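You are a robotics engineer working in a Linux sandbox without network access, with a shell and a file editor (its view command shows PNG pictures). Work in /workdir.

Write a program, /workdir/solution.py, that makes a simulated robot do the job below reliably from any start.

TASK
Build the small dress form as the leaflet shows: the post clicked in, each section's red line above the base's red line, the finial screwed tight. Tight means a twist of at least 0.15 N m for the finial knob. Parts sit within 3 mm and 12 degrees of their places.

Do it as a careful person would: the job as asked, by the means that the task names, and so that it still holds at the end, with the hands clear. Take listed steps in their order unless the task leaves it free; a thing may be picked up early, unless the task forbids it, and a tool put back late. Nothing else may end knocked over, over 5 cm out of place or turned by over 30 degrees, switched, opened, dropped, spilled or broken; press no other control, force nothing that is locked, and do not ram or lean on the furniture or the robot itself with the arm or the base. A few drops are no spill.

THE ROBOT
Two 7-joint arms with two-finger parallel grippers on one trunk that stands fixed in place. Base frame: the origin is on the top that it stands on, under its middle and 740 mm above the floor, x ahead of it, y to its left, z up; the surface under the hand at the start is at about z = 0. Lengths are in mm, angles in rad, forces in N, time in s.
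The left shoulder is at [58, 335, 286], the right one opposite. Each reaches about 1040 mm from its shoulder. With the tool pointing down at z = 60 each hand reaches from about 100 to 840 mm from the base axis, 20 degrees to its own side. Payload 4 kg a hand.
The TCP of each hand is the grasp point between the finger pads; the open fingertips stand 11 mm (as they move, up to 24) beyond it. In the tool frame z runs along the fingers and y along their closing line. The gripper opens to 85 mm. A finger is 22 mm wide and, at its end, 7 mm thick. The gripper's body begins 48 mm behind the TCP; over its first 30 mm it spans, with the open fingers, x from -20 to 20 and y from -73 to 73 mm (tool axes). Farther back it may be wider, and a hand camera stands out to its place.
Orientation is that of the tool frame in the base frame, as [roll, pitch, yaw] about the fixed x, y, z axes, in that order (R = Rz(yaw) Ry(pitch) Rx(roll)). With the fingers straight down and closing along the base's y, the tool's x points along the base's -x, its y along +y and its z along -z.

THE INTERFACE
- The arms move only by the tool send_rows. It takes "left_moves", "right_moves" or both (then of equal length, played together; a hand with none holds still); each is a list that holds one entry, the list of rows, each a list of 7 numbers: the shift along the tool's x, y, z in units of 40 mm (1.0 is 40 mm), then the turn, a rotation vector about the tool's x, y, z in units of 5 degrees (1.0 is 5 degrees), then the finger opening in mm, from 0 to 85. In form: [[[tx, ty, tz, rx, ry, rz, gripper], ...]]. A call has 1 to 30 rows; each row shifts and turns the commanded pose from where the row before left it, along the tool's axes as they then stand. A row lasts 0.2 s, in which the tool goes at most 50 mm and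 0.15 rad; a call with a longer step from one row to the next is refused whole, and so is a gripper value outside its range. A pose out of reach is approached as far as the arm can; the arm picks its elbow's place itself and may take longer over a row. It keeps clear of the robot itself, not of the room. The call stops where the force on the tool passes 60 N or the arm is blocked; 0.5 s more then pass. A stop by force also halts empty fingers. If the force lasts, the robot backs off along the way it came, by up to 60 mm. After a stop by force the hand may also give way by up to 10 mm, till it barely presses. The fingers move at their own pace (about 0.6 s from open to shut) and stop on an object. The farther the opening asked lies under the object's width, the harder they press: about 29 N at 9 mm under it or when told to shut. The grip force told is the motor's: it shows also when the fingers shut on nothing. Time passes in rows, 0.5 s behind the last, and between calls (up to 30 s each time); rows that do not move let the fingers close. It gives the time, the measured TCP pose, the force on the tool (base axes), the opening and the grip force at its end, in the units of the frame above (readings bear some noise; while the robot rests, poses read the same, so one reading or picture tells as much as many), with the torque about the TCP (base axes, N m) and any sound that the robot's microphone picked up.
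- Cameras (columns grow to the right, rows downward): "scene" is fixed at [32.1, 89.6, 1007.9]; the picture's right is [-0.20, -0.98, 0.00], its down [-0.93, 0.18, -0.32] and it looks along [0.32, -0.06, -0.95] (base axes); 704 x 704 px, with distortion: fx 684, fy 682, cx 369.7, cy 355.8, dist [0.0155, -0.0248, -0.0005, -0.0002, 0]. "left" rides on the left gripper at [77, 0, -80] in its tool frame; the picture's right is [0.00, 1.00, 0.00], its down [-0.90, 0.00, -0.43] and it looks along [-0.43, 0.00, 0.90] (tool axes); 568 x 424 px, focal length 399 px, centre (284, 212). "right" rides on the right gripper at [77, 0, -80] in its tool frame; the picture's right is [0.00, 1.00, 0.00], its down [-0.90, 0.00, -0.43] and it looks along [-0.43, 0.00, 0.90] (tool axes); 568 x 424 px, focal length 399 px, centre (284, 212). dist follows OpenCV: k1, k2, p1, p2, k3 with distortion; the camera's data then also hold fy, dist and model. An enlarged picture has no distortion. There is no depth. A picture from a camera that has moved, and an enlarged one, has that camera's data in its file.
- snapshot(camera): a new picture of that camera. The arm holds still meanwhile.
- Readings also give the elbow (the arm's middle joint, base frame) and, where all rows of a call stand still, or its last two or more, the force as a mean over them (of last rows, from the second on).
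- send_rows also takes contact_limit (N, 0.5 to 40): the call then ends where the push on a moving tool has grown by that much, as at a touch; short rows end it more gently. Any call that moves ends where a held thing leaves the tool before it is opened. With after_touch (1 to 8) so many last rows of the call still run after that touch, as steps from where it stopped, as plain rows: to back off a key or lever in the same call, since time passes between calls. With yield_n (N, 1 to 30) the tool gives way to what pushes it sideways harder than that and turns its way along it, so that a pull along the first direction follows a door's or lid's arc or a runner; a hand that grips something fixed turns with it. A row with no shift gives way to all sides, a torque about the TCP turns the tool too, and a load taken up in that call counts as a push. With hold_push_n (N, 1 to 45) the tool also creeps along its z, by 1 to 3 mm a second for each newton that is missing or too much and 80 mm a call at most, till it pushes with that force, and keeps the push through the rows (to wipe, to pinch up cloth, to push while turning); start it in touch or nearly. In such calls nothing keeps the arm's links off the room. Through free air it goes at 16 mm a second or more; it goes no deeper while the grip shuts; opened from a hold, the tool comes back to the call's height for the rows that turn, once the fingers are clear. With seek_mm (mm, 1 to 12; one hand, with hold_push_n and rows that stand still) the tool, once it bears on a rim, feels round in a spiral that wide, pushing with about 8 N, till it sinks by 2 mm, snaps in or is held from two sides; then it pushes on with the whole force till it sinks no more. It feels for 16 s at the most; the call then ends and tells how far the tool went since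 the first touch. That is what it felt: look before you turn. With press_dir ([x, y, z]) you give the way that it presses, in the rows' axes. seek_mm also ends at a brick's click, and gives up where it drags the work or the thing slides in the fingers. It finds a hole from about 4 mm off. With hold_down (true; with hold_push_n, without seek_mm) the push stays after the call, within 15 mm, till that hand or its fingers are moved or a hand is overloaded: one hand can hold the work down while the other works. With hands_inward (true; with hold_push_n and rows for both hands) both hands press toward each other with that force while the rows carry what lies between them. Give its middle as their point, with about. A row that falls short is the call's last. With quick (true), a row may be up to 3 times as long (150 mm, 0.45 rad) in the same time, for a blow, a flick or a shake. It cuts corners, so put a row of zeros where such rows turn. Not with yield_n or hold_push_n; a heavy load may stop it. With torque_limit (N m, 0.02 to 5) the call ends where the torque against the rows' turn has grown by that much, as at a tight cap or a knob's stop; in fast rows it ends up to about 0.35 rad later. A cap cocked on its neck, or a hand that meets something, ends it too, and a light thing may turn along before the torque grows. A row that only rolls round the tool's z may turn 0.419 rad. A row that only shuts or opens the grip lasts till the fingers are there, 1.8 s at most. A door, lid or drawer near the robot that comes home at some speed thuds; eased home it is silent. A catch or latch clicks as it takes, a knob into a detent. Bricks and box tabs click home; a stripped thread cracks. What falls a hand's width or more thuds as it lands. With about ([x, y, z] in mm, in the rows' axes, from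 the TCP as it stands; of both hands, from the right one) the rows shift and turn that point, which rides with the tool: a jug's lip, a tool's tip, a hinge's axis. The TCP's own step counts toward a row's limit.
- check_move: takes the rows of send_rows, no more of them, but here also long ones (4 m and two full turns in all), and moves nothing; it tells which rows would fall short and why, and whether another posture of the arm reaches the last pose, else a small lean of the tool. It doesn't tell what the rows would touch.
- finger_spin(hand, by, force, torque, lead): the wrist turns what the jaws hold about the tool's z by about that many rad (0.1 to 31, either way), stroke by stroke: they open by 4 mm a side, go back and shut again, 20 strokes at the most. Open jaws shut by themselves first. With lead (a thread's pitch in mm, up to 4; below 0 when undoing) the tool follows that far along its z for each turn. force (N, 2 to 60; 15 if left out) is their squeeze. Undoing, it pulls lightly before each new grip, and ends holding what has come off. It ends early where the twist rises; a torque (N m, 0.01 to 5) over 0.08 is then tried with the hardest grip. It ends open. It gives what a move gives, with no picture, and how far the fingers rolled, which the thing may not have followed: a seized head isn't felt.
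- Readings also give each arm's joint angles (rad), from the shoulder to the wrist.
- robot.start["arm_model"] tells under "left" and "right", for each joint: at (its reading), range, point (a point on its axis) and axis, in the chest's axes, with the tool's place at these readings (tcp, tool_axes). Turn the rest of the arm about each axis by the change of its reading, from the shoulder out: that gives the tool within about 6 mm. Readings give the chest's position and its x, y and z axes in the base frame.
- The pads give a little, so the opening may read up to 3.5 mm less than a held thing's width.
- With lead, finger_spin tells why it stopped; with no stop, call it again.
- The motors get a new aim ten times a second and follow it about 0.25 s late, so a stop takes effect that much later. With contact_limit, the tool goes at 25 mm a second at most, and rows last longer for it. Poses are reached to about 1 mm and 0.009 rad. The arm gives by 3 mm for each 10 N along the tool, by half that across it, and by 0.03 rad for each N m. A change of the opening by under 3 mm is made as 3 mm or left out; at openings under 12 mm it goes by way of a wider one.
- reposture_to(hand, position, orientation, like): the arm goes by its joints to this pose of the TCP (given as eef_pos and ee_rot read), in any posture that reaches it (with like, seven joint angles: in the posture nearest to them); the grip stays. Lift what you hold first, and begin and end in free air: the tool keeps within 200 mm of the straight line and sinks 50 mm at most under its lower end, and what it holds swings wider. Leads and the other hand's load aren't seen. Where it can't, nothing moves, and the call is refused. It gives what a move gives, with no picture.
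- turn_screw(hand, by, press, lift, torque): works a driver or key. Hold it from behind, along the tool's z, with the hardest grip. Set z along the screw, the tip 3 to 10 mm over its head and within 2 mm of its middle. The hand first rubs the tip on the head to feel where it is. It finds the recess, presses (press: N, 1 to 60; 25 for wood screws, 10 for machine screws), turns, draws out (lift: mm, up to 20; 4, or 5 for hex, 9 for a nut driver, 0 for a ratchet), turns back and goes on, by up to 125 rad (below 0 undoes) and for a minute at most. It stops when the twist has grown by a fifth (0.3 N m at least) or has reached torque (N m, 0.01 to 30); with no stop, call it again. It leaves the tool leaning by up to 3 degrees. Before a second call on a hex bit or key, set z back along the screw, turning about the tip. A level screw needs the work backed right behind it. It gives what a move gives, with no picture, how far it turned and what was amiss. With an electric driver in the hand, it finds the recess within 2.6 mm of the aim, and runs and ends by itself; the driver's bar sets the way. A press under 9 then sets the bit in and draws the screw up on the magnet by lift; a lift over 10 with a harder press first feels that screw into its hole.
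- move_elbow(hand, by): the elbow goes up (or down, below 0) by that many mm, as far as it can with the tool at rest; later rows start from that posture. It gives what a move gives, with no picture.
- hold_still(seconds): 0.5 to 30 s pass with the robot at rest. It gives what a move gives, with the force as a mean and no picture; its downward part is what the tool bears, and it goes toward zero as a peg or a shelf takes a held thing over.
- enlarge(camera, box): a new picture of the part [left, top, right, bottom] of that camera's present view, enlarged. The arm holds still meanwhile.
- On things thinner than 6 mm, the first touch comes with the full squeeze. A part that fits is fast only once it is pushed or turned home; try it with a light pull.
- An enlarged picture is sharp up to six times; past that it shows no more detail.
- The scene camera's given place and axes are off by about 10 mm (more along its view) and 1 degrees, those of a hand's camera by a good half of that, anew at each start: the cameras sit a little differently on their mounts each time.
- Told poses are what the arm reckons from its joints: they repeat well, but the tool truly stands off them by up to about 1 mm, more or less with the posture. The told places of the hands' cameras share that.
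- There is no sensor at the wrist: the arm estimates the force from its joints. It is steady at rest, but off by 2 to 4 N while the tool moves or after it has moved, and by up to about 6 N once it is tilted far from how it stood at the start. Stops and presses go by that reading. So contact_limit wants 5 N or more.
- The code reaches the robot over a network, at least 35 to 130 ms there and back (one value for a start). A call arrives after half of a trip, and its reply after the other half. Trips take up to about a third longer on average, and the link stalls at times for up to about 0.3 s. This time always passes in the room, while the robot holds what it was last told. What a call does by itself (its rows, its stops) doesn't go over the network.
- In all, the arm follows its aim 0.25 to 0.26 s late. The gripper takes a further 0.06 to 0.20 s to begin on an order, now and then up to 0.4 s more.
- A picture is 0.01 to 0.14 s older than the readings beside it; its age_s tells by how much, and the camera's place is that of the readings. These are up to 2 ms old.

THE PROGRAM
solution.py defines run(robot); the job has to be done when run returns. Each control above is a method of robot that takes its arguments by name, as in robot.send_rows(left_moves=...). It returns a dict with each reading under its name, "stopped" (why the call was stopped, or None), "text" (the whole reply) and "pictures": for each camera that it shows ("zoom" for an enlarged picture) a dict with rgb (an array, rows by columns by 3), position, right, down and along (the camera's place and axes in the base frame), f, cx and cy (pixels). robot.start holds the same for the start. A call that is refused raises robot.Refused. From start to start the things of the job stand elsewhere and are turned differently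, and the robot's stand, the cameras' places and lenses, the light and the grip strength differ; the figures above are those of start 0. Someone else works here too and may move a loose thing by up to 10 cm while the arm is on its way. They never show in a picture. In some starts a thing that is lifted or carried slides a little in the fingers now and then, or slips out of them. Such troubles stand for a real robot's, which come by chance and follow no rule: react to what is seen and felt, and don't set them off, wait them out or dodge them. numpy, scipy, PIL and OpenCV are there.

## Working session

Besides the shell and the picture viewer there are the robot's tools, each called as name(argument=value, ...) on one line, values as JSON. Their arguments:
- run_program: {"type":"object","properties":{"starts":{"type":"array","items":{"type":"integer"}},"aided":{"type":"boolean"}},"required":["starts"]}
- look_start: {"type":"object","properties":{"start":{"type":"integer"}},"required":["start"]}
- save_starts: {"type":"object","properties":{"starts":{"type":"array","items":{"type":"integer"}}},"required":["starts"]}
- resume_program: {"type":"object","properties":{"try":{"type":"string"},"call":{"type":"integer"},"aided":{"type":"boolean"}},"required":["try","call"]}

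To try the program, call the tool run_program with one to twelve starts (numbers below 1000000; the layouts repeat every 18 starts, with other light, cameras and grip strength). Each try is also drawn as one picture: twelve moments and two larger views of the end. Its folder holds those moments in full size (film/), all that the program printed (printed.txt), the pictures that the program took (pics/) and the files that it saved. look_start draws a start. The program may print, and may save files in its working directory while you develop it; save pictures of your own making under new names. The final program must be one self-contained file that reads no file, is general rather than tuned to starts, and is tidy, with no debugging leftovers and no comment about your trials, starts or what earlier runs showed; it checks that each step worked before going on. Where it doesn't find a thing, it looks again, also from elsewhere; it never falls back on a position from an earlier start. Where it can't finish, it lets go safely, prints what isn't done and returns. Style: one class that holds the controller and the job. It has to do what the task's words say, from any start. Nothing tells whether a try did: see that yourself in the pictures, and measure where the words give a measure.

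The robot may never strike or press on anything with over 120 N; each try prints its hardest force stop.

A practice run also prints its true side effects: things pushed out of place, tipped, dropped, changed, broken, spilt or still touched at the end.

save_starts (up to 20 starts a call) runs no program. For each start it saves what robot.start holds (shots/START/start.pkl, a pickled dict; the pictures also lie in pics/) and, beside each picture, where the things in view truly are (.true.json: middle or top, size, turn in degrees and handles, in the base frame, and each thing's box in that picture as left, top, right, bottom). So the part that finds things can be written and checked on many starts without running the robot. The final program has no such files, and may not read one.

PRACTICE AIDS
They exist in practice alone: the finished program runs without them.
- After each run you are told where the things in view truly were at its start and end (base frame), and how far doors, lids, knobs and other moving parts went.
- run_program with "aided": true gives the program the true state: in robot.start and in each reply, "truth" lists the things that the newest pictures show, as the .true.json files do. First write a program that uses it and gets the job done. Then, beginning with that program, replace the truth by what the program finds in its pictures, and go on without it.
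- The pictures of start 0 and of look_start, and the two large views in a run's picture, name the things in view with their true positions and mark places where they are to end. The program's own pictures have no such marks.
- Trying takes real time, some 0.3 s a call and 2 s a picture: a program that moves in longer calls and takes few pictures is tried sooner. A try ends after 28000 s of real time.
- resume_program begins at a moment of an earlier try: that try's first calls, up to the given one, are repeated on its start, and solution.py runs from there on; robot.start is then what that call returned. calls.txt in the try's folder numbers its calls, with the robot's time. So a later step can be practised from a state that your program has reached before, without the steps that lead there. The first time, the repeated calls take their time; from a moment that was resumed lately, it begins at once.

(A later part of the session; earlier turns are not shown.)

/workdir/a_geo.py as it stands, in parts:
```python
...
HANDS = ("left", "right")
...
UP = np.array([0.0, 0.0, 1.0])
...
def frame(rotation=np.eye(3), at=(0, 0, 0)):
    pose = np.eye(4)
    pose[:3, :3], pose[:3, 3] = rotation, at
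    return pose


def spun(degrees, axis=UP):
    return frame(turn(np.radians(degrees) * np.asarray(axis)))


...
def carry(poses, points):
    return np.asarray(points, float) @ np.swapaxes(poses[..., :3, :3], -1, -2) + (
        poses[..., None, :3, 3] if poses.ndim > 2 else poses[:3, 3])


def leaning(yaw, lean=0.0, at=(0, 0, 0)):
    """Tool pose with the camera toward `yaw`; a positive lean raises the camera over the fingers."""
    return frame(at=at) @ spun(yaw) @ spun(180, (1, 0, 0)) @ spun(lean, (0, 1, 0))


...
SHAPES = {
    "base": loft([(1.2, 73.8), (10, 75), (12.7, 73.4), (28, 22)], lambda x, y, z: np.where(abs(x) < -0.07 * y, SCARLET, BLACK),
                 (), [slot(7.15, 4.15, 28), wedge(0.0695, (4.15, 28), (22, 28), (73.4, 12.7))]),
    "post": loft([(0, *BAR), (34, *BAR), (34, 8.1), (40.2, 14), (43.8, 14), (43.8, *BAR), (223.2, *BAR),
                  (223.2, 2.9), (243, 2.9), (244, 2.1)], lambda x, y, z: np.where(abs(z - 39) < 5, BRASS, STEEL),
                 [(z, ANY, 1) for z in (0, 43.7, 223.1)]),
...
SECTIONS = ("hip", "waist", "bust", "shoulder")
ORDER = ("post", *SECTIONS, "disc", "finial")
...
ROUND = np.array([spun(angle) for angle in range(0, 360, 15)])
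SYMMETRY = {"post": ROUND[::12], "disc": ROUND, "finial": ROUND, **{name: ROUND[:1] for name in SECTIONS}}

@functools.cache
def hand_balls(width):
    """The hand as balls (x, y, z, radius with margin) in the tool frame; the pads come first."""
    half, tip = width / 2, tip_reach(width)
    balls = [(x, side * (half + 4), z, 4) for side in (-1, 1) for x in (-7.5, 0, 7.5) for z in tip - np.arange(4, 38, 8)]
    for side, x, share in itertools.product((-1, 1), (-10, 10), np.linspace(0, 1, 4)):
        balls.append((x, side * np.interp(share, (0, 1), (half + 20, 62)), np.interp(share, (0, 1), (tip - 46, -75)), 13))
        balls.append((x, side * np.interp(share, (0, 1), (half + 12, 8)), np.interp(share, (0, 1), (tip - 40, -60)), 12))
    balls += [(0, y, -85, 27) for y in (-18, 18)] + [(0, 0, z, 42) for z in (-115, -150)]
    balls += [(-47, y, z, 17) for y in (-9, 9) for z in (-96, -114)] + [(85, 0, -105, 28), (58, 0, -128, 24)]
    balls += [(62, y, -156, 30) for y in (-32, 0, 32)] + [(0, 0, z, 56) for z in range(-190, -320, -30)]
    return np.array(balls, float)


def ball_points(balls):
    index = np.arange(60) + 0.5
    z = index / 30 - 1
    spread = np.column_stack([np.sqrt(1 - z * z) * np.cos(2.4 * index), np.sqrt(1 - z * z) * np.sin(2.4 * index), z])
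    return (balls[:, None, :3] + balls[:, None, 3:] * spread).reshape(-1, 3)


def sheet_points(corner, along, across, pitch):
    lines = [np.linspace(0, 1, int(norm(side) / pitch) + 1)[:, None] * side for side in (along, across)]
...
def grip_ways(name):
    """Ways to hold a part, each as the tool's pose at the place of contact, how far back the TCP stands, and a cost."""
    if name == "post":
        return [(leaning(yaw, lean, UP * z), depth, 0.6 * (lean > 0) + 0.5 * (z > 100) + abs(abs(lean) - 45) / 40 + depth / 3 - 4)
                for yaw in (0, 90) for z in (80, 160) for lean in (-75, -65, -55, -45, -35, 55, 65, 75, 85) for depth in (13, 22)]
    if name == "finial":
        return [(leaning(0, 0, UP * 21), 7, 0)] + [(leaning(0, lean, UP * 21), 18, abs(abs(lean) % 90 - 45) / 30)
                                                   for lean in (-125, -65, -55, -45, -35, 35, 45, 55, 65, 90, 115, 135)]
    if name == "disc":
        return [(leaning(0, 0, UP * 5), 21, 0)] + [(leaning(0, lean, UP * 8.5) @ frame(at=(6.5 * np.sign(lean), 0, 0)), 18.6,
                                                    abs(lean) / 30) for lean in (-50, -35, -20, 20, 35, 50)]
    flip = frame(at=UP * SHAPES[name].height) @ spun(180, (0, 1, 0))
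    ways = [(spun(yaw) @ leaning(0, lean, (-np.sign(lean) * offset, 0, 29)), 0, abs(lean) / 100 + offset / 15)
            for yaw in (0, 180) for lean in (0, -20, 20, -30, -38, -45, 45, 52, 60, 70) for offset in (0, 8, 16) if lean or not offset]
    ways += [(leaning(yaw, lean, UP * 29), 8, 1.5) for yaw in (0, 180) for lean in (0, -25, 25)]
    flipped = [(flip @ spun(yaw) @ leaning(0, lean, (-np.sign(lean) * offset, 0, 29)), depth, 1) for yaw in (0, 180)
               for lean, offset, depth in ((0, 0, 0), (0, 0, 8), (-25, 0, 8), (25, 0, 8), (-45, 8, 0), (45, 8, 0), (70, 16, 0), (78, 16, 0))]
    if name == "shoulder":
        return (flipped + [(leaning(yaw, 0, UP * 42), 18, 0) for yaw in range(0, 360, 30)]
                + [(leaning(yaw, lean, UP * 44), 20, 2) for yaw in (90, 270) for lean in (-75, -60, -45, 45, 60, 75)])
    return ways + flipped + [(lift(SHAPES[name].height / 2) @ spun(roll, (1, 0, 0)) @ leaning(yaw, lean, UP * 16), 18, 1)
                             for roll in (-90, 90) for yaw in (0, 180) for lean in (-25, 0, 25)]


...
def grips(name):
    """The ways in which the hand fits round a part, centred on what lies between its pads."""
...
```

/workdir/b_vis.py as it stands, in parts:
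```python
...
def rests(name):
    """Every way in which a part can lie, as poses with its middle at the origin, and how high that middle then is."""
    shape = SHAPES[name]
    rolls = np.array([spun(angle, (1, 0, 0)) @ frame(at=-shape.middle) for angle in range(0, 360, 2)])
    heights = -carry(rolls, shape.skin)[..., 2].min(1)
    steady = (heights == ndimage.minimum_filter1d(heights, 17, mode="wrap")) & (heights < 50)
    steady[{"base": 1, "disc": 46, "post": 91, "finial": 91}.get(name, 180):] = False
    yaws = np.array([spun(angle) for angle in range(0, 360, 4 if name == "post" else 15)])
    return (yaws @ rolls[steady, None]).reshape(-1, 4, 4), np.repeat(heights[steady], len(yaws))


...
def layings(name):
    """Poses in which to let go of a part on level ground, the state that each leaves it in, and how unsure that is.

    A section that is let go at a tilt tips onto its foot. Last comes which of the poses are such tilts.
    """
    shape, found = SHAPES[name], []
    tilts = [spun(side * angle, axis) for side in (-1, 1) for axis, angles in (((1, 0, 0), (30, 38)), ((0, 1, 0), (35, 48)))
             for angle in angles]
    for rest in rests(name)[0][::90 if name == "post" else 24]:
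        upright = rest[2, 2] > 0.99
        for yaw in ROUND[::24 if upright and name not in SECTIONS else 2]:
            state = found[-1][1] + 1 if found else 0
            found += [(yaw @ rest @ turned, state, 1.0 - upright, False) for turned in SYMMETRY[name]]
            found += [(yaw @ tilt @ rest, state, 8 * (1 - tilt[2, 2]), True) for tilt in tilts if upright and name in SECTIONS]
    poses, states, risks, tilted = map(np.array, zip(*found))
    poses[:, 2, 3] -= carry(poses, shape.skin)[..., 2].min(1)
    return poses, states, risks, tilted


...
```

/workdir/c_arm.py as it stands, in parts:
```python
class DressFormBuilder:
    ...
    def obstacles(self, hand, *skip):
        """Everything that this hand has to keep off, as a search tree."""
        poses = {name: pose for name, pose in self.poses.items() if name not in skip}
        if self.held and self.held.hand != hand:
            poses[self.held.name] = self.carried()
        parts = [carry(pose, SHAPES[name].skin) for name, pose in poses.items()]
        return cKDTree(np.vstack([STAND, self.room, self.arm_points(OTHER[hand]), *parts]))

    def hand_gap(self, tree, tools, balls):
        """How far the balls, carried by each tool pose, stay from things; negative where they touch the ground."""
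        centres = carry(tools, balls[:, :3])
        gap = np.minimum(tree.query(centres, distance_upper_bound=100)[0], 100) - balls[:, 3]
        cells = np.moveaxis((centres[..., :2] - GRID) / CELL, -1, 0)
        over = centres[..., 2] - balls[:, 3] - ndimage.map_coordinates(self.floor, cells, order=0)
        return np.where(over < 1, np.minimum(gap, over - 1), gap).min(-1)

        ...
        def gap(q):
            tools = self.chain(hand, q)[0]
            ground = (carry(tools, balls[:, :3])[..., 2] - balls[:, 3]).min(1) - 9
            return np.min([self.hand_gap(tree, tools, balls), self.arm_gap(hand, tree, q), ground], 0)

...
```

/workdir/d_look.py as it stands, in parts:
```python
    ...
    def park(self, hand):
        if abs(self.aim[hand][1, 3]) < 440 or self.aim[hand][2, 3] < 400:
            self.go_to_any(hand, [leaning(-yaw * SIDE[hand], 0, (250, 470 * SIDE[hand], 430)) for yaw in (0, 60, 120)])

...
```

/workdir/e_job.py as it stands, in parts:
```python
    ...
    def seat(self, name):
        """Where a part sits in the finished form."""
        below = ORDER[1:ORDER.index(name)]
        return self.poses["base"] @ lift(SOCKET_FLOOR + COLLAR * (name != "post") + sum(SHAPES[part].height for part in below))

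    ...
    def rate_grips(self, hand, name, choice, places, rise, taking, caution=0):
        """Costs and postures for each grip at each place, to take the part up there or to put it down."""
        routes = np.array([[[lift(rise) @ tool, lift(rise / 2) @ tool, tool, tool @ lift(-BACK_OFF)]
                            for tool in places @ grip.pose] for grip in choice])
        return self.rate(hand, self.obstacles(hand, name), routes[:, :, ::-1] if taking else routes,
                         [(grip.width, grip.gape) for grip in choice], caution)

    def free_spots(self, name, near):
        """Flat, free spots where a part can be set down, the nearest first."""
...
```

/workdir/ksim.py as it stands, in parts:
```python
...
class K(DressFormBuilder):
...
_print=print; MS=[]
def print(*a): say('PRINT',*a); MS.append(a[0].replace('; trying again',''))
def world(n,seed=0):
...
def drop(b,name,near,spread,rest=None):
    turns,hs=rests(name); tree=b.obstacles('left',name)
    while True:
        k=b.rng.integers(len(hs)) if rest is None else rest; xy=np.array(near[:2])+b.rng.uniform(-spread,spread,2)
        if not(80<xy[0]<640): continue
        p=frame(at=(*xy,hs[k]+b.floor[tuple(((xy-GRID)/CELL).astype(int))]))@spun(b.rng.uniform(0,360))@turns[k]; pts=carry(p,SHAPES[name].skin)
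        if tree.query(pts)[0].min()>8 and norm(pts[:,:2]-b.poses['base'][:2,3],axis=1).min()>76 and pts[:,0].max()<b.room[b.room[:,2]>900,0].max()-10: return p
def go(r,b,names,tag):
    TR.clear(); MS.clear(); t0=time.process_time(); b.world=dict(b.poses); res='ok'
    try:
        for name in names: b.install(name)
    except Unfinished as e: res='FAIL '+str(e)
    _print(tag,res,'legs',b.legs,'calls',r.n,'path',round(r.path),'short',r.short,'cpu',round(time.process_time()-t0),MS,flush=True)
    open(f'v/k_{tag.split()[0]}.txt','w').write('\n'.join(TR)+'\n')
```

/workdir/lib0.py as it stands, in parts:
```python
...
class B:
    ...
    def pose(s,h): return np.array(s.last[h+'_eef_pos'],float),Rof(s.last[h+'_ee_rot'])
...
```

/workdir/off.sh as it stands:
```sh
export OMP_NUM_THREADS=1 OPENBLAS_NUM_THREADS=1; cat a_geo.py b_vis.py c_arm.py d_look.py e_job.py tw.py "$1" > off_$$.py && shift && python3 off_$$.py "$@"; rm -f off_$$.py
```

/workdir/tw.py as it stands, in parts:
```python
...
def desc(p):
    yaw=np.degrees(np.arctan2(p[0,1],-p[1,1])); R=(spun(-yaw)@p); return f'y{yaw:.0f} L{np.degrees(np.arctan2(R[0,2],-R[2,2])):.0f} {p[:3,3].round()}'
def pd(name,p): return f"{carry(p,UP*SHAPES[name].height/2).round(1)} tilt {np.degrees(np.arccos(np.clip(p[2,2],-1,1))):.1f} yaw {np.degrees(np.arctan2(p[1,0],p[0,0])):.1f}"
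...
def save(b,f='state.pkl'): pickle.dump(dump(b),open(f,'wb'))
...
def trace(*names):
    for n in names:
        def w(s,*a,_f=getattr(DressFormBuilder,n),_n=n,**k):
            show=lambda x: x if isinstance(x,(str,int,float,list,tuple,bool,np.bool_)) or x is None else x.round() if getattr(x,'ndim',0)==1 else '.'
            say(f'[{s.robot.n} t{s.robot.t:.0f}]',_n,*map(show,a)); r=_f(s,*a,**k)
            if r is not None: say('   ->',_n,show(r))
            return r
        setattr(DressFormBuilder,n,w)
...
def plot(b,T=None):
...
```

```bash
cd /workdir && python3 - <<'EOF'
s=open('b_vis.py').read()
s=s.replace('''"disc": 46, "post": 91, "finial": 91}''','''"disc": 46, "post": 91, "finial": 46}''')
s=s.replace('''    for rest in rests(name)[0][::90 if name == "post" else 24]:
''','''    turns, heights = rests(name)
    for rest in turns[heights < 1.5 * heights.min()][::90 if name == "post" else 24]:
''')
open('b_vis.py','w').write(s)
EOF
cat > f19.py <<'EOF'
for n in SECTIONS:
    L,st,rk,tl=layings(n); print(n)
    for g in grips(n):
        ok=np.array([(carry(L@g.pose,b[:,:3])[...,2]-b[:,3]).min(1)>=1 for b in (hand_balls(round(g.width)),hand_balls(round(g.gape)))]).all(0)
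        k=ok&(st%12==0)
        if g.pose[2,2]>-.05 or n=='shoulder' and abs(g.pose[2,2])<.9: print('  ',g.pose[:3,2],g.pose[:3,3].round(),round(g.width),[(round(np.degrees(np.arccos(min(1,p[2,2])))),'T'*int(t)) for p,t in zip(L[k],tl[k])])
EOF
sh off.sh f19.py
```

```text
hip
   [-0. -0.  1.] [ 0.  2. 16.] 55 [(180, '')]
   [-0. -0.  1.] [0. 2. 8.] 55 [(180, '')]
   [ 0.42 -0.    0.91] [-3.  2.  9.] 55 [(180, '')]
   [-0.42 -0.    0.91] [3. 2. 9.] 55 [(180, '')]
   [ 0.71 -0.    0.71] [-8.  2. 16.] 55 [(180, '')]
   [-0.71 -0.    0.71] [ 8.  2. 16.] 55 [(180, '')]
   [-0.94 -0.    0.34] [16.  2. 16.] 55 []
   [-0.98 -0.    0.21] [16.  2. 16.] 55 [(48, 'T')]
   [-0.  0.  1.] [ 0.  2. 16.] 55 [(180, '')]
   [-0.  0.  1.] [0. 2. 8.] 55 [(180, '')]
   [-0.42  0.    0.91] [3. 2. 9.] 55 [(180, '')]
   [0.42 0.   0.91] [-3.  2.  9.] 55 [(180, '')]
   [-0.71 -0.    0.71] [ 8.  2. 16.] 55 [(180, '')]
   [0.71 0.   0.71] [-8.  2. 16.] 55 [(180, '')]
   [0.94 0.   0.34] [-16.   1.  16.] 55 []
   [0.98 0.   0.21] [-16.   1.  16.] 55 [(48, 'T')]
   [-0.42 -0.91 -0.  ] [ 8. 32. 23.] 45 [(48, 'T'), (38, 'T'), (90, '')]
   [ 0. -1. -0.] [ 0. 34. 22.] 45 [(30, 'T'), (38, 'T'), (90, '')]
   [ 0.42 -0.91 -0.  ] [-8. 32. 23.] 45 [(38, 'T'), (90, '')]
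   [ 0.42 -0.91 -0.  ] [-8. 32. 23.] 45 [(38, 'T'), (48, 'T'), (90, '')]
   [ 0. -1. -0.] [ 0. 34. 23.] 45 [(30, 'T'), (38, 'T'), (90, '')]
   [-0.42 -0.91 -0.  ] [ 8. 32. 22.] 45 [(38, 'T'), (90, '')]
   [-0.42  0.91 -0.  ] [  8. -32.  23.] 45 [(38, 'T'), (48, 'T'), (96, '')]
   [ 0.  1. -0.] [  0. -34.  23.] 45 [(30, 'T'), (38, 'T'), (96, '')]
   [ 0.42  0.91 -0.  ] [ -8. -32.  23.] 45 [(38, 'T'), (96, '')]
   [ 0.42  0.91 -0.  ] [ -8. -32.  22.] 45 [(38, 'T'), (48, 'T'), (96, '')]
   [ 0.  1. -0.] [ -0. -34.  22.] 45 [(30, 'T'), (38, 'T'), (96, '')]
   [-0.42  0.91 -0.  ] [  8. -32.  23.] 45 [(38, 'T'), (96, '')]
waist
   [-0. -0.  1.] [ 0. -0. 16.] 49 [(180, '')]
   [-0. -0.  1.] [ 0. -0.  8.] 49 [(180, '')]
   [ 0.42 -0.    0.91] [-3. -0.  9.] 49 [(180, '')]
   [-0.42 -0.    0.91] [ 3. -0.  9.] 49 [(180, '')]
   [ 0.71 -0.    0.71] [-8. -0. 16.] 48 [(180, '')]
   [-0.71 -0.    0.71] [ 8. -0. 16.] 48 [(180, '')]
   [-0.94 -0.    0.34] [16. -1. 16.] 46 []
   [-0.98 -0.    0.21] [16. -1. 16.] 47 [(48, 'T')]
   [-0.  0.  1.] [ 0.  0. 16.] 49 [(180, '')]
   [-0.  0.  1.] [ 0. -0.  8.] 49 [(180, '')]
   [-0.42  0.    0.91] [ 3. -0.  9.] 49 [(180, '')]
   [0.42 0.   0.91] [-3. -0.  9.] 49 [(180, '')]
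   [-0.71 -0.    0.71] [ 8. -0. 16.] 48 [(180, '')]
   [0.71 0.   0.71] [-8. -0. 16.] 48 [(180, '')]
   [0.94 0.   0.34] [-16.  -1.  16.] 46 []
   [0.98 0.   0.21] [-16.  -1.  16.] 47 [(48, 'T')]
   [-0.42 -0.91 -0.  ] [ 8. 32. 23.] 45 [(48, 'T'), (38, 'T'), (90, '')]
   [ 0. -1. -0.] [ 0. 34. 22.] 45 [(30, 'T'), (38, 'T'), (90, '')]
   [ 0.42 -0.91 -0.  ] [-8. 32. 23.] 45 [(38, 'T'), (90, '')]
   [ 0.42 -0.91 -0.  ] [-8. 32. 23.] 45 [(38, 'T'), (48, 'T'), (90, '')]
   [ 0. -1. -0.] [ 0. 34. 23.] 45 [(30, 'T'), (38, 'T'), (90, '')]
   [-0.42 -0.91 -0.  ] [ 8. 32. 22.] 45 [(38, 'T'), (90, '')]
   [-0.42  0.91 -0.  ] [  8. -32.  23.] 45 [(38, 'T'), (48, 'T'), (94, '')]
   [ 0.  1. -0.] [  0. -34.  23.] 45 [(30, 'T'), (38, 'T'), (94, '')]
   [ 0.42  0.91 -0.  ] [ -8. -32.  23.] 45 [(38, 'T'), (94, '')]
   [ 0.42  0.91 -0.  ] [ -8. -32.  22.] 45 [(38, 'T'), (48, 'T'), (94, '')]
   [ 0.  1. -0.] [ -0. -34.  22.] 45 [(30, 'T'), (38, 'T'), (94, '')]
   [-0.42  0.91 -0.  ] [  8. -32.  23.] 45 [(38, 'T'), (94, '')]
bust
   [-0. -0.  1.] [ 0. -3. 13.] 54 [(180, '')]
   [-0. -0.  1.] [ 0. -3.  5.] 54 [(180, '')]
   [ 0.42 -0.    0.91] [-3. -3.  6.] 54 [(180, '')]
   [-0.42 -0.    0.91] [ 3. -3.  6.] 54 [(180, '')]
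   [ 0.71 -0.    0.71] [-8. -3. 13.] 54 [(180, '')]
   [-0.71 -0.    0.71] [ 8. -3. 13.] 54 [(180, '')]
   [-0.94 -0.    0.34] [16. -3. 13.] 54 []
   [-0.98 -0.    0.21] [16. -3. 13.] 54 [(48, 'T')]
   [-0.  0.  1.] [ 0. -3. 13.] 54 [(180, '')]
   [-0.  0.  1.] [ 0. -3.  5.] 54 [(180, '')]
   [-0.42  0.    0.91] [ 3. -3.  6.] 54 [(180, '')]
   [0.42 0.   0.91] [-3. -3.  6.] 54 [(180, '')]
   [-0.71 -0.    0.71] [ 8. -3. 13.] 54 [(180, '')]
   [0.71 0.   0.71] [-8. -3. 13.] 54 [(180, '')]
   [0.94 0.   0.34] [-16.  -3.  13.] 54 []
   [0.98 0.   0.21] [-16.  -3.  13.] 54 [(48, 'T')]
   [-0.42 -0.91 -0.  ] [ 8. 32. 21.] 42 [(38, 'T'), (74, '')]
   [ 0. -1. -0.] [ 0. 34. 21.] 42 [(30, 'T'), (38, 'T'), (74, '')]
   [ 0.42 -0.91 -0.  ] [-8. 32. 21.] 42 [(38, 'T'), (74, '')]
   [ 0.42 -0.91 -0.  ] [-8. 32. 21.] 42 [(38, 'T'), (74, '')]
   [ 0. -1. -0.] [ 0. 34. 21.] 42 [(30, 'T'), (38, 'T'), (74, '')]
   [-0.42 -0.91 -0.  ] [ 8. 32. 21.] 42 [(38, 'T'), (74, '')]
   [-0.42  0.91 -0.  ] [  8. -32.  21.] 42 [(38, 'T'), (86, '')]
   [ 0.  1. -0.] [  0. -34.  21.] 42 [(38, 'T'), (86, '')]
   [ 0.42  0.91 -0.  ] [ -8. -32.  21.] 42 [(38, 'T'), (86, '')]
   [ 0.42  0.91 -0.  ] [ -8. -32.  21.] 42 [(38, 'T'), (86, '')]
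   [ 0.  1. -0.] [ -0. -34.  21.] 42 [(38, 'T'), (86, '')]
   [-0.42  0.91 -0.  ] [  8. -32.  21.] 42 [(38, 'T'), (86, '')]
shoulder
   [-0. -0.  1.] [ 0. -0. 19.] 49 []
   [-0. -0.  1.] [ 0. -0. 11.] 50 []
   [ 0.42 -0.    0.91] [-3. -0. 12.] 50 []
   [-0.42 -0.    0.91] [ 3. -0. 12.] 50 []
   [ 0.71 -0.    0.71] [-8. -0. 19.] 49 []
   [-0.71 -0.    0.71] [ 8. -0. 19.] 49 []
   [-0.94 -0.    0.34] [16.  0. 19.] 44 []
   [-0.98 -0.    0.21] [16.  0. 19.] 45 [(48, 'T')]
   [-0.  0.  1.] [ 0. -0. 19.] 49 []
   [-0.  0.  1.] [ 0. -0. 11.] 50 []
   [-0.42  0.    0.91] [ 3. -0. 12.] 50 []
   [0.42 0.   0.91] [-3. -0. 12.] 50 []
   [-0.71 -0.    0.71] [ 8. -0. 19.] 49 []
   [0.71 0.   0.71] [-8. -0. 19.] 49 []
   [0.94 0.   0.34] [-16.   0.  19.] 44 []
   [0.98 0.   0.21] [-16.   0.  19.] 45 [(48, 'T')]
   [-0.   -0.97 -0.26] [ 0. 19. 49.] 34 [(30, 'T'), (38, 'T'), (106, '')]
   [-0.   -0.87 -0.5 ] [-0. 17. 54.] 30 [(0, ''), (35, 'T'), (48, 'T'), (30, 'T'), (38, 'T'), (35, 'T'), (48, 'T'), (106, '')]
   [-0.   -0.71 -0.71] [ 0. 14. 58.] 28 [(0, ''), (35, 'T'), (48, 'T'), (30, 'T'), (38, 'T'), (35, 'T'), (48, 'T'), (106, '')]
   [ 0.    0.71 -0.71] [ -0. -14.  58.] 28 [(0, ''), (30, 'T'), (38, 'T'), (35, 'T'), (48, 'T'), (30, 'T'), (35, 'T'), (48, 'T')]
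   [ 0.    0.87 -0.5 ] [ -0. -17.  54.] 30 [(0, ''), (30, 'T'), (38, 'T'), (35, 'T'), (48, 'T'), (35, 'T'), (48, 'T'), (104, '')]
   [ 0.    0.97 -0.26] [ -0. -19.  49.] 34 [(0, ''), (30, 'T'), (38, 'T'), (35, 'T'), (48, 'T'), (35, 'T'), (48, 'T'), (104, '')]
   [ 0.    0.97 -0.26] [ -0. -19.  49.] 34 [(30, 'T'), (38, 'T'), (104, '')]
   [ 0.    0.87 -0.5 ] [ -0. -17.  54.] 30 [(0, ''), (30, 'T'), (38, 'T'), (35, 'T'), (48, 'T'), (35, 'T'), (48, 'T'), (104, '')]
   [ 0.    0.71 -0.71] [ -0. -14.  58.] 28 [(0, ''), (30, 'T'), (38, 'T'), (35, 'T'), (48, 'T'), (35, 'T'), (48, 'T'), (104, '')]
   [-0.   -0.71 -0.71] [ 0. 14. 58.] 28 [(0, ''), (30, 'T'), (35, 'T'), (48, 'T'), (30, 'T'), (38, 'T'), (35, 'T'), (48, 'T')]
   [-0.   -0.87 -0.5 ] [ 0. 17. 54.] 30 [(0, ''), (35, 'T'), (48, 'T'), (30, 'T'), (38, 'T'), (35, 'T'), (48, 'T'), (106, '')]
   [-0.   -0.97 -0.26] [ 0. 19. 49.] 34 [(0, ''), (35, 'T'), (48, 'T'), (30, 'T'), (38, 'T'), (35, 'T'), (48, 'T'), (106, '')]
```

```bash
cd /workdir && python3 - <<'EOF'
s=open('b_vis.py').read()
a=s.index('@functools.cache\ndef layings'); b=s.index('@functools.cache\ndef patches')
s=s[:a]+'''@functools.cache
def layings(name):
    """Poses in which to let go of a part on level ground, the state that each leaves it in, and how unsure that is.

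    A section may also be let go at a tilt, to tip onto its foot or roll onto its side; last comes which poses are such.
    """
    (turns, heights), found = rests(name), []
    for rest in turns[heights < 1.5 * heights.min()][::90 if name == "post" else 24]:
        upright = rest[2, 2] > 0.99
        tilts = ([spun(angle, (1, 0, 0)) for angle in (-38, -30, 30, 38)] if upright else
                 [spun(angle) for angle in (-70, -55, 55, 70) if rest[2, 2] > -0.9])
        for yaw in ROUND[::24 if upright and name not in SECTIONS else 2]:
            state = found[-1][1] + 1 if found else 0
            found += [(yaw @ rest @ turned, state, 1.0 - upright, False) for turned in SYMMETRY[name]]
            found += [(yaw @ rest @ frame(at=SHAPES[name].middle) @ tilt @ frame(at=-SHAPES[name].middle), state,
                       6 - 2 * np.trace(tilt[:3, :3]) + 1, True) for tilt in tilts if name in SECTIONS]
    poses, states, risks, tilted = map(np.array, zip(*found))
    poses[:, 2, 3] -= carry(poses, SHAPES[name].skin)[..., 2].min(1)
    return poses, states, risks, tilted


'''+s[b:]
s=s.replace('''            found += [(yaw @ rest @ frame(at=SHAPES[name].middle) @ tilt @ frame(at=-SHAPES[name].middle), state,
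                       6 - 2 * np.trace(tilt[:3, :3]) + 1, True) for tilt in tilts if name in SECTIONS]
''','''            found += [(yaw @ rest @ tilt, state, 9 - 2 * np.trace(tilt), True) for tilt in tilts if name in SECTIONS]
''')
s=s.replace('''    poses[:, 2, 3] -= carry(poses, SHAPES[name].skin)[..., 2].min(1)
''','''    poses[:, :3, 3] -= carry(poses, [SHAPES[name].middle])[:, 0]
    poses[:, 2, 3] -= carry(poses, SHAPES[name].skin)[..., 2].min(1)
''')
open('b_vis.py','w').write(s)
s=open('a_geo.py').read()
s=s.replace("((0, 0, 0), (0, 0, 8), (-25, 0, 8), (25, 0, 8), (-45, 8, 0), (45, 8, 0), (70, 16, 0), (78, 16, 0))","((0, 0, 0), (0, 0, 8), (-30, 8, 6), (30, 8, 6), (-45, 8, 0), (45, 8, 0))")
open('a_geo.py','w').write(s)
s=open('ksim.py').read()
open('ksim.py','w').write(s)
EOF
sh off.sh f19.py | sed -n '1,14p;76,92p'
```

```text
hip
   [-0. -0.  1.] [ 0.  2. 16.] 55 [(180, '')]
   [-0. -0.  1.] [0. 2. 8.] 55 [(180, '')]
   [ 0.5  -0.    0.87] [-11.   2.  11.] 55 [(90, 'T'), (90, 'T'), (180, ''), (96, 'T'), (96, 'T')]
   [-0.5  -0.    0.87] [11.  2. 11.] 55 [(90, 'T'), (90, 'T'), (180, ''), (96, 'T'), (96, 'T')]
   [ 0.71 -0.    0.71] [-8.  2. 16.] 55 [(90, 'T'), (90, 'T'), (180, ''), (96, 'T'), (96, 'T')]
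   [-0.71 -0.    0.71] [ 8.  2. 16.] 55 [(90, 'T'), (90, 'T'), (180, ''), (96, 'T'), (96, 'T')]
   [-0.  0.  1.] [ 0.  2. 16.] 55 [(180, '')]
   [-0.  0.  1.] [0. 2. 8.] 55 [(180, '')]
   [-0.5   0.    0.87] [11.  2. 11.] 55 [(90, 'T'), (90, 'T'), (180, ''), (96, 'T'), (96, 'T')]
   [0.5  0.   0.87] [-11.   1.  11.] 55 [(90, 'T'), (90, 'T'), (180, ''), (96, 'T'), (96, 'T')]
   [-0.71 -0.    0.71] [ 8.  2. 16.] 55 [(90, 'T'), (90, 'T'), (180, ''), (96, 'T'), (96, 'T')]
   [0.71 0.   0.71] [-8.  2. 16.] 55 [(90, 'T'), (90, 'T'), (180, ''), (96, 'T'), (96, 'T')]
   [-0.42 -0.91 -0.  ] [ 8. 32. 23.] 45 [(38, 'T'), (90, ''), (90, 'T'), (90, 'T')]
shoulder
   [-0. -0.  1.] [ 0. -0. 19.] 49 [(106, 'T'), (104, 'T')]
   [-0. -0.  1.] [ 0. -0. 11.] 50 [(106, 'T'), (104, 'T')]
   [ 0.5  -0.    0.87] [-11.  -0.  14.] 50 [(106, 'T'), (106, 'T'), (104, 'T'), (104, 'T')]
   [-0.5  -0.    0.87] [11. -0. 14.] 50 [(106, 'T'), (106, 'T'), (104, 'T'), (104, 'T')]
   [ 0.71 -0.    0.71] [-8. -0. 19.] 49 [(106, 'T'), (106, 'T'), (104, 'T'), (104, 'T')]
   [-0.71 -0.    0.71] [ 8. -0. 19.] 49 [(106, 'T'), (106, 'T'), (104, 'T'), (104, 'T')]
   [-0.  0.  1.] [ 0. -0. 19.] 49 [(106, 'T'), (104, 'T')]
   [-0.  0.  1.] [ 0. -0. 11.] 50 [(106, 'T'), (104, 'T')]
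   [-0.5   0.    0.87] [11. -0. 14.] 50 [(106, 'T'), (106, 'T'), (104, 'T'), (104, 'T')]
   [0.5  0.   0.87] [-11.  -0.  14.] 50 [(106, 'T'), (106, 'T'), (104, 'T'), (104, 'T')]
   [-0.71 -0.    0.71] [ 8. -0. 19.] 49 [(106, 'T'), (106, 'T'), (104, 'T'), (104, 'T')]
   [0.71 0.   0.71] [-8. -0. 19.] 49 [(106, 'T'), (106, 'T'), (104, 'T'), (104, 'T')]
   [-0.   -0.97 -0.26] [ 0. 19. 49.] 34 [(30, 'T'), (38, 'T'), (106, '')]
   [-0.   -0.87 -0.5 ] [-0. 17. 54.] 30 [(0, ''), (30, 'T'), (38, 'T'), (106, '')]
   [-0.   -0.71 -0.71] [ 0. 14. 58.] 28 [(0, ''), (30, 'T'), (38, 'T'), (106, '')]
   [ 0.    0.71 -0.71] [ -0. -14.  58.] 28 [(0, ''), (38, 'T'), (30, 'T'), (30, 'T')]
```

```bash
cd /workdir && cat > g3.py <<'EOF'
exec(open('ksim.py').read())
K.maxlegs=7
for a in range(int(sys.argv[1]),int(sys.argv[2]),int(sys.argv[3])):
    n=(a*5)%18; name=ORDER[a%7]; r,b=world(n,a)
    for o in ORDER[:a%7]: b.poses[o]=b.seat(o); b.built.append(o)
    u=b.rng.random(); near=u*carry(b.poses[name],SHAPES[name].middle)+(1-u)*b.poses['base'][:3,3]
    b.poses[name]=drop(b,name,near,130); d=pd(name,b.poses[name])
    go(r,b,[name],f'd{a} L{n} {name} {d}')
EOF
(sh off.sh g3.py 0 42 2 > v/a.txt 2>&1 & sh off.sh g3.py 1 42 2 > v/b.txt 2>&1; wait); cat v/a.txt v/b.txt | cut -c1-210
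```

```text
d0 L0 post [ 459.3 -205.7   20.3] tilt 92.0 yaw 28.6 ok legs 1 calls 34 path 53 short 0 cpu 14 []
d2 L10 waist [381.4 130.2  31.5] tilt 180.0 yaw -174.4 ok legs 3 calls 72 path 72 short 0 cpu 57 []
d4 L2 shoulder [268.9 -29.5  18.9] tilt 104.0 yaw 71.2 ok legs 2 calls 62 path 69 short 0 cpu 18 []
d6 L12 finial [ 333.6 -131.9   17. ] tilt 0.0 yaw 173.6 ok legs 1 calls 35 path 47 short 0 cpu 14 []
d8 L4 hip [236.1 306.1  35. ] tilt 90.0 yaw 121.3 ok legs 2 calls 59 path 84 short 0 cpu 22 []
d10 L14 bust [318.9 175.7  30. ] tilt 180.0 yaw -119.3 ok legs 3 calls 77 path 77 short 0 cpu 21 []
d12 L6 disc [418.9 164.5  14. ] tilt 0.0 yaw 41.9 ok legs 1 calls 35 path 50 short 0 cpu 21 []
d14 L16 post [ 449.  -214.7   11.3] tilt 92.0 yaw 155.3 ok legs 1 calls 33 path 49 short 0 cpu 15 []
d16 L8 waist [337.3  10.6  22.6] tilt 94.0 yaw 66.4 ok legs 2 calls 71 path 88 short 0 cpu 27 []
d18 L0 shoulder [451.6 185.3  33. ] tilt 180.0 yaw 55.5 ok legs 3 calls 79 path 85 short 0 cpu 35 []
d20 L10 finial [ 398.6 -239.1   22.5] tilt 82.0 yaw 128.6 ok legs 2 calls 65 path 75 short 0 cpu 47 []
d22 L2 hip [392.2 132.1  35. ] tilt 90.0 yaw 173.5 ok legs 2 calls 57 path 68 short 0 cpu 19 []
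d24 L12 bust [ 207.2 -119.1   21. ] tilt 0.0 yaw 58.0 ok legs 1 calls 43 path 58 short 0 cpu 10 []
d26 L4 disc [ 325.6 -143.9    5. ] tilt 0.0 yaw -155.4 ok legs 1 calls 43 path 57 short 0 cpu 18 []
d28 L14 post [ 468.8 -267.7   11.3] tilt 92.0 yaw -9.9 ok legs 1 calls 41 path 65 short 0 cpu 24 []
d30 L6 waist [442.9 154.3  22.5] tilt 0.0 yaw -104.5 ok legs 1 calls 39 path 53 short 0 cpu 8 []
d32 L16 shoulder [362.4  42.9  33. ] tilt 180.0 yaw 143.7 ok legs 2 calls 65 path 76 short 0 cpu 14 []
d34 L8 finial [ 205.  -141.2   22.5] tilt 82.0 yaw 139.8 ok legs 2 calls 57 path 61 short 0 cpu 28 []
d36 L0 hip [280.3  48.7  22.5] tilt 0.0 yaw 16.6 ok legs 1 calls 39 path 62 short 0 cpu 6 []
d38 L10 bust [386.2  83.9  30. ] tilt 0.0 yaw -170.2 ok legs 1 calls 40 path 61 short 0 cpu 6 []
d40 L2 disc [ 240.8 -328.8   16. ] tilt 90.0 yaw 43.1 FAIL disc: no hand can get at it legs 0 calls 32 path 50 short 3 cpu 32 ['disc: no hand can get at it', 'disc: no hand can get at it', 'disc: no hand can ge
d1 L5 hip [111.2 200.7  28.7] tilt 96.0 yaw 127.7 ok legs 2 calls 62 path 82 short 0 cpu 30 []
d3 L15 bust [158.7 179.8  21. ] tilt 0.0 yaw 146.8 ok legs 1 calls 35 path 50 short 0 cpu 7 []
d5 L7 disc [217.9  23.3   5. ] tilt 0.0 yaw -116.8 ok legs 1 calls 43 path 57 short 0 cpu 13 []
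d7 L17 post [ 277.4 -129.7   11.3] tilt 92.0 yaw -119.0 FAIL post: no hand can get at it legs 0 calls 36 path 62 short 3 cpu 44 ['post: no hand can get at it', 'post: no hand can get at it', 'post: no hand can 
d9 L9 waist [385.7 127.9  31.5] tilt 180.0 yaw -122.3 ok legs 3 calls 76 path 72 short 0 cpu 24 []
d11 L1 shoulder [466.7 383.2  24. ] tilt 180.0 yaw -83.4 ok legs 3 calls 82 path 87 short 0 cpu 17 []
d13 L11 finial [226.3 -95.1  17. ] tilt 0.0 yaw -141.6 ok legs 1 calls 44 path 52 short 0 cpu 17 []
d15 L3 hip [114.2  43.5  26. ] tilt 90.0 yaw 64.9 ok legs 2 calls 58 path 70 short 0 cpu 27 []
d17 L13 bust [286.  157.3  38.1] tilt 74.0 yaw -84.2 ok legs 2 calls 62 path 76 short 0 cpu 18 []
d19 L5 disc [ 89.6 -46.7  16. ] tilt 90.0 yaw -17.8 FAIL disc: no hand can get at it legs 0 calls 29 path 56 short 3 cpu 29 ['disc: no hand can get at it', 'disc: no hand can get at it', 'disc: no hand can get 
d21 L15 post [ 461.3 -287.7   11.3] tilt 92.0 yaw 60.9 FAIL post: no hand can get at it legs 0 calls 35 path 65 short 3 cpu 56 ['post: no hand can get at it', 'post: no hand can get at it', 'post: no hand can g
d23 L7 waist [306.9 209.3  33.4] tilt 90.0 yaw 106.2 ok legs 2 calls 58 path 60 short 0 cpu 27 []
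d25 L17 shoulder [392.8  98.7  33. ] tilt 0.0 yaw 18.4 ok legs 1 calls 41 path 53 short 0 cpu 6 []
d27 L9 finial [ 325.4 -204.3   22.5] tilt 82.0 yaw -176.7 ok legs 3 calls 86 path 83 short 0 cpu 58 []
d29 L1 hip [327.4 103.4  31.5] tilt 0.0 yaw -97.5 ok legs 1 calls 37 path 50 short 0 cpu 8 []
d31 L11 bust [168.2  58.1  21. ] tilt 0.0 yaw -142.4 ok legs 1 calls 40 path 55 short 0 cpu 8 []
d33 L3 disc [ 221.1 -325.7   25. ] tilt 90.0 yaw -176.9 FAIL disc: no hand can get at it legs 0 calls 49 path 63 short 3 cpu 34 ['disc: no hand can get at it', 'disc: no hand can get at it', 'disc: no hand can 
d35 L13 post [ 259.  -179.    20.3] tilt 92.0 yaw -17.6 FAIL post: no hand can get at it legs 0 calls 36 path 57 short 3 cpu 39 ['post: no hand can get at it', 'post: no hand can get at it', 'post: no hand can 
d37 L5 waist [273.6  56.3  24.4] tilt 90.0 yaw -118.3 ok legs 2 calls 61 path 64 short 0 cpu 52 []
d39 L15 shoulder [253.9 106.   33. ] tilt 0.0 yaw -66.0 ok legs 1 calls 36 path 47 short 0 cpu 5 []
d41 L7 finial [ 219.6 -447.    17. ] tilt 0.0 yaw -129.3 ok legs 2 calls 54 path 63 short 0 cpu 22 []
```

```bash
cd /workdir && cat > g4.py <<'EOF'
exec(open('ksim.py').read())
for a in map(int,sys.argv[1:]):
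    n=(a*5)%18; name=ORDER[a%7]; r,b=world(n,a)
    for o in ORDER[:a%7]: b.poses[o]=b.seat(o); b.built.append(o)
    u=b.rng.random(); near=u*carry(b.poses[name],SHAPES[name].middle)+(1-u)*b.poses['base'][:3,3]
    b.poses[name]=P=drop(b,name,near,130); _print(a,name,pd(name,P),'low',carry(P,SHAPES[name].skin)[:,2].min())
    for h in HANDS: b.park(h)
    tree=b.obstacles('right',name); out=[]
    for g in grips(name):
        tools=P@SYMMETRY[name]@g.pose; gap=np.min([b.hand_gap(tree,tools,hand_balls(round(w))) for w in (g.width,g.gape)],0)
        k=gap.argmax(); out.append((gap[k],desc(tools[k]),desc(g.pose),[b.rate_grips(h,name,[g],P@SYMMETRY[name],60,True)[0].min().round(1) for h in HANDS]))
    for o in sorted(out,key=lambda o:-o[0])[:5]: _print('   ',round(o[0],1),*o[1:3],*o[3])
    from PIL import Image
    Image.fromarray(plot(b)).save(f'v/m{a}.png')
EOF
sh off.sh g4.py 40 7 21 35; python3 -c "
from PIL import Image; import numpy as np
Image.fromarray(np.vstack([np.array(Image.open(f'v/m{a}.png'))[:300] for a in (7,21,35)])).save('v/m.png')"
```

```text
40 disc [ 240.8 -328.8   16. ] tilt 90.0 yaw 43.1 low 0.0
    -4.0 y-47 L-41 [ 253. -346.   26.] y0 L50 [-10.   0.  25.] inf inf
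    -4.0 y133 L41 [ 253. -346.   26.] y0 L-50 [10.  0. 25.] inf inf
    -6.7 y133 L56 [ 255. -346.   21.] y0 L-35 [ 5.  0. 27.] inf inf
    -22.1 y133 L70 [ 257. -346.   16.] y0 L-20 [ 0.  0. 28.] inf inf
    -24.9 y-47 L-64 [ 253. -348.   20.] y0 L35 [-5.  0. 27.] inf inf
7 post [ 277.4 -129.7   11.3] tilt 92.0 yaw -119.0 low 1.7763568394002505e-15
    -0.2 y151 L-7 [ 312. -149.   35.] y90 L85 [ -0. -22.  82.] inf inf
    -1.6 y-29 L17 [ 309. -147.   34.] y90 L-75 [ 0. 21. 86.] inf inf
    -1.6 y151 L-17 [ 309. -147.   34.] y90 L75 [ -0. -21.  86.] inf inf
    -2.1 y151 L-7 [ 242. -110.   32.] y90 L85 [ -0. -22. 162.] inf inf
    -2.2 y-29 L17 [ 239. -108.   31.] y90 L-75 [  0.  21. 166.] inf inf
21 post [ 461.3 -287.7   11.3] tilt 92.0 yaw 60.9 low 0.0
    15.1 y151 L17 [ 500. -309.   31.] y90 L-75 [  0.  21. 166.] inf inf
    14.4 y-29 L-17 [ 500. -309.   31.] y90 L75 [ -0. -21. 166.] inf inf
    6.0 y-29 L-7 [ 497. -307.   32.] y90 L85 [ -0. -22. 162.] inf inf
    3.6 y-29 L-7 [ 427. -269.   35.] y90 L85 [ -0. -22.  82.] inf 1.5
    1.3 y151 L17 [ 430. -270.   34.] y90 L-75 [ 0. 21. 86.] inf 1.9
35 post [ 259.  -179.    20.3] tilt 92.0 yaw -17.6 low 8.999999999999995
    20.1 y-108 L-7 [ 247. -218.   41.] y90 L85 [ -0. -22. 162.] 0.5 inf
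    16.9 y72 L17 [ 246. -221.   40.] y90 L-75 [  0.  21. 166.] 2.6 inf
    16.9 y-108 L-17 [ 246. -221.   40.] y90 L75 [ -0. -21. 166.] 2.3 inf
    13.5 y72 L27 [ 245. -225.   39.] y90 L-65 [  0.  20. 169.] inf inf
    13.5 y-108 L-27 [ 245. -225.   39.] y90 L65 [ -0. -20. 169.] inf inf
```

View /workdir/v/m.png

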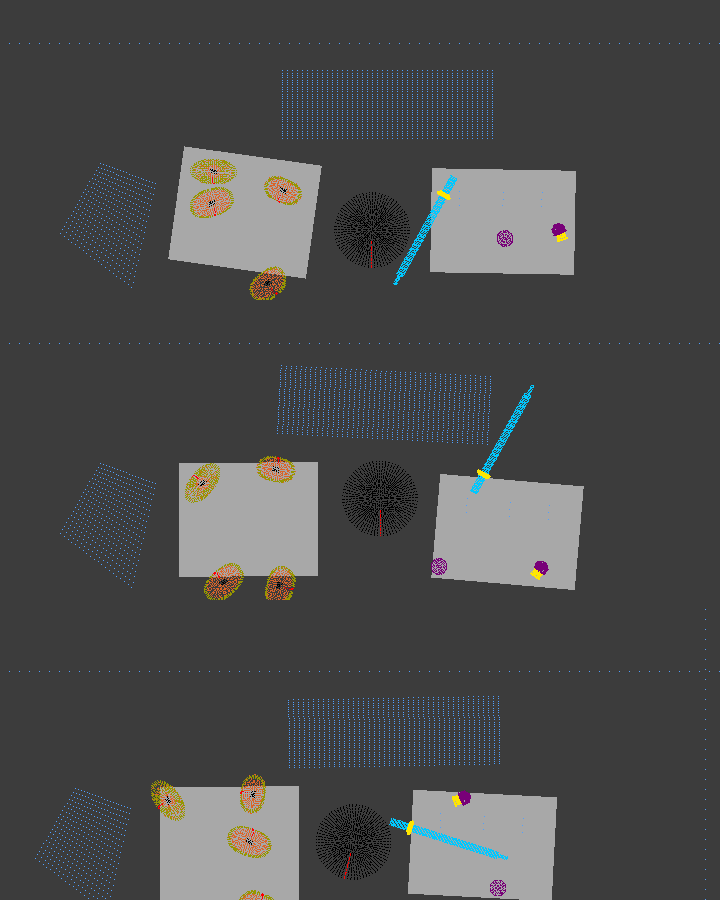

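```bash
cd /workdir && python3 - <<'EOF'
s=open('a_geo.py').read()
a=s.index('    if name == "disc":\n        return [(leaning'); b=s.index('    flip = frame')
s=s[:a]+'''    if name == "disc":
        return ([(leaning(0, 0, UP * 5), 21, 0)] + [(leaning(0, lean, UP * 5), 18, 3) for lean in (-55, 55)]
                + [(leaning(0, lean, UP * 8.5) @ frame(at=(6.5 * np.sign(lean), 0, 0)), 18.6, abs(lean) / 30)
                   for lean in (-50, -35, -20, 20, 35, 50)])
'''+s[b:]
open('a_geo.py','w').write(s)
EOF
cat > g5.py <<'EOF'
exec(open('ksim.py').read())
for a in map(int,sys.argv[1:]):
    n=(a*5)%18; name=ORDER[a%7]; r,b=world(n,a)
    u=b.rng.random(); near=u*carry(b.poses[name],SHAPES[name].middle)+(1-u)*b.poses['base'][:3,3]
    b.poses[name]=P=drop(b,name,near,130); _print(a,name,pd(name,P),'low',carry(P,SHAPES[name].skin)[:,2].min())
    for h in HANDS: b.park(h)
    _print(b.free_spots(name,P[:3,3])[:,:3,3])
    G=grips(name); L=layings(name)[0]
    for h in HANDS:
        t=b.rate_grips(h,name,G,P@SYMMETRY[name],60,True)[0].min((1,2)); p=b.rate_grips(h,name,G,b.seat(name)@SYMMETRY[name],38,False,3)[0].min((1,2))
        for g,x,y in zip(G,t,p):
            low=max(min((carry(l@g.pose,bb[:,:3])[...,2]-bb[:,3]).min() for bb in (hand_balls(round(g.width)),hand_balls(round(g.gape)))) for l in L[:2])
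            if np.isfinite(x) or np.isfinite(y) and low>1: _print('  ',h,desc(g.pose),round(x,1),round(y,1),round(low,1))
EOF
sh off.sh g5.py 35 21
```

```text
35 post [ 259.  -179.    20.3] tilt 92.0 yaw -17.6 low 8.999999999999995
[]
   left y90 L-75 [ 0. 21. 86.] 1.5 inf 8.4
   left y90 L-65 [ 0. 20. 89.] 2.9 inf 7.1
   left y90 L-35 [ 0. 13. 98.] inf 0.3 3.5
   left y90 L65 [ -0. -20.  89.] 2.7 inf 7.1
   left y90 L75 [ -0. -21.  86.] 1.3 inf 8.4
   left y90 L85 [ -0. -22.  82.] 0.7 inf 9.8
   left y90 L-75 [  0.  21. 166.] 2.6 inf 5.7
   left y90 L-55 [  0.  18. 173.] inf 2.4 3.0
   left y90 L-45 [  0.  16. 176.] inf 1.1 1.8
   left y90 L55 [ -0. -18. 173.] inf 2.6 3.0
   left y90 L75 [ -0. -21. 166.] 2.3 inf 5.7
   left y90 L85 [ -0. -22. 162.] 0.5 inf 7.0
   right y90 L-45 [ 0. 16. 96.] inf 1.4 4.6
   right y90 L-35 [ 0. 13. 98.] inf 0.3 3.5
   right y90 L85 [ -0. -22.  82.] 2.3 inf 9.8
   right y90 L-45 [  0.  16. 176.] inf 0.8 1.8
21 post [ 461.3 -287.7   11.3] tilt 92.0 yaw 60.9 low 0.0
[]
   left y90 L-45 [ 0. 16. 96.] inf 0.4 4.6
   left y90 L-35 [ 0. 13. 98.] inf 0.4 3.5
   left y90 L-55 [  0.  18. 173.] inf 1.0 3.0
   left y90 L-45 [  0.  16. 176.] inf 0.3 1.8
   left y90 L55 [ -0. -18. 173.] inf 1.2 3.0
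   right y90 L-75 [ 0. 21. 86.] 1.9 inf 8.4
   right y90 L-45 [ 0. 16. 96.] inf 1.2 4.6
   right y90 L-35 [ 0. 13. 98.] inf 0.9 3.5
   right y90 L75 [ -0. -21.  86.] 2.1 inf 8.4
   right y90 L85 [ -0. -22.  82.] 1.5 inf 9.8
   right y90 L-55 [  0.  18. 173.] inf 1.5 3.0
   right y90 L-45 [  0.  16. 176.] inf 0.8 1.8
   right y90 L55 [ -0. -18. 173.] inf 1.7 3.0
```

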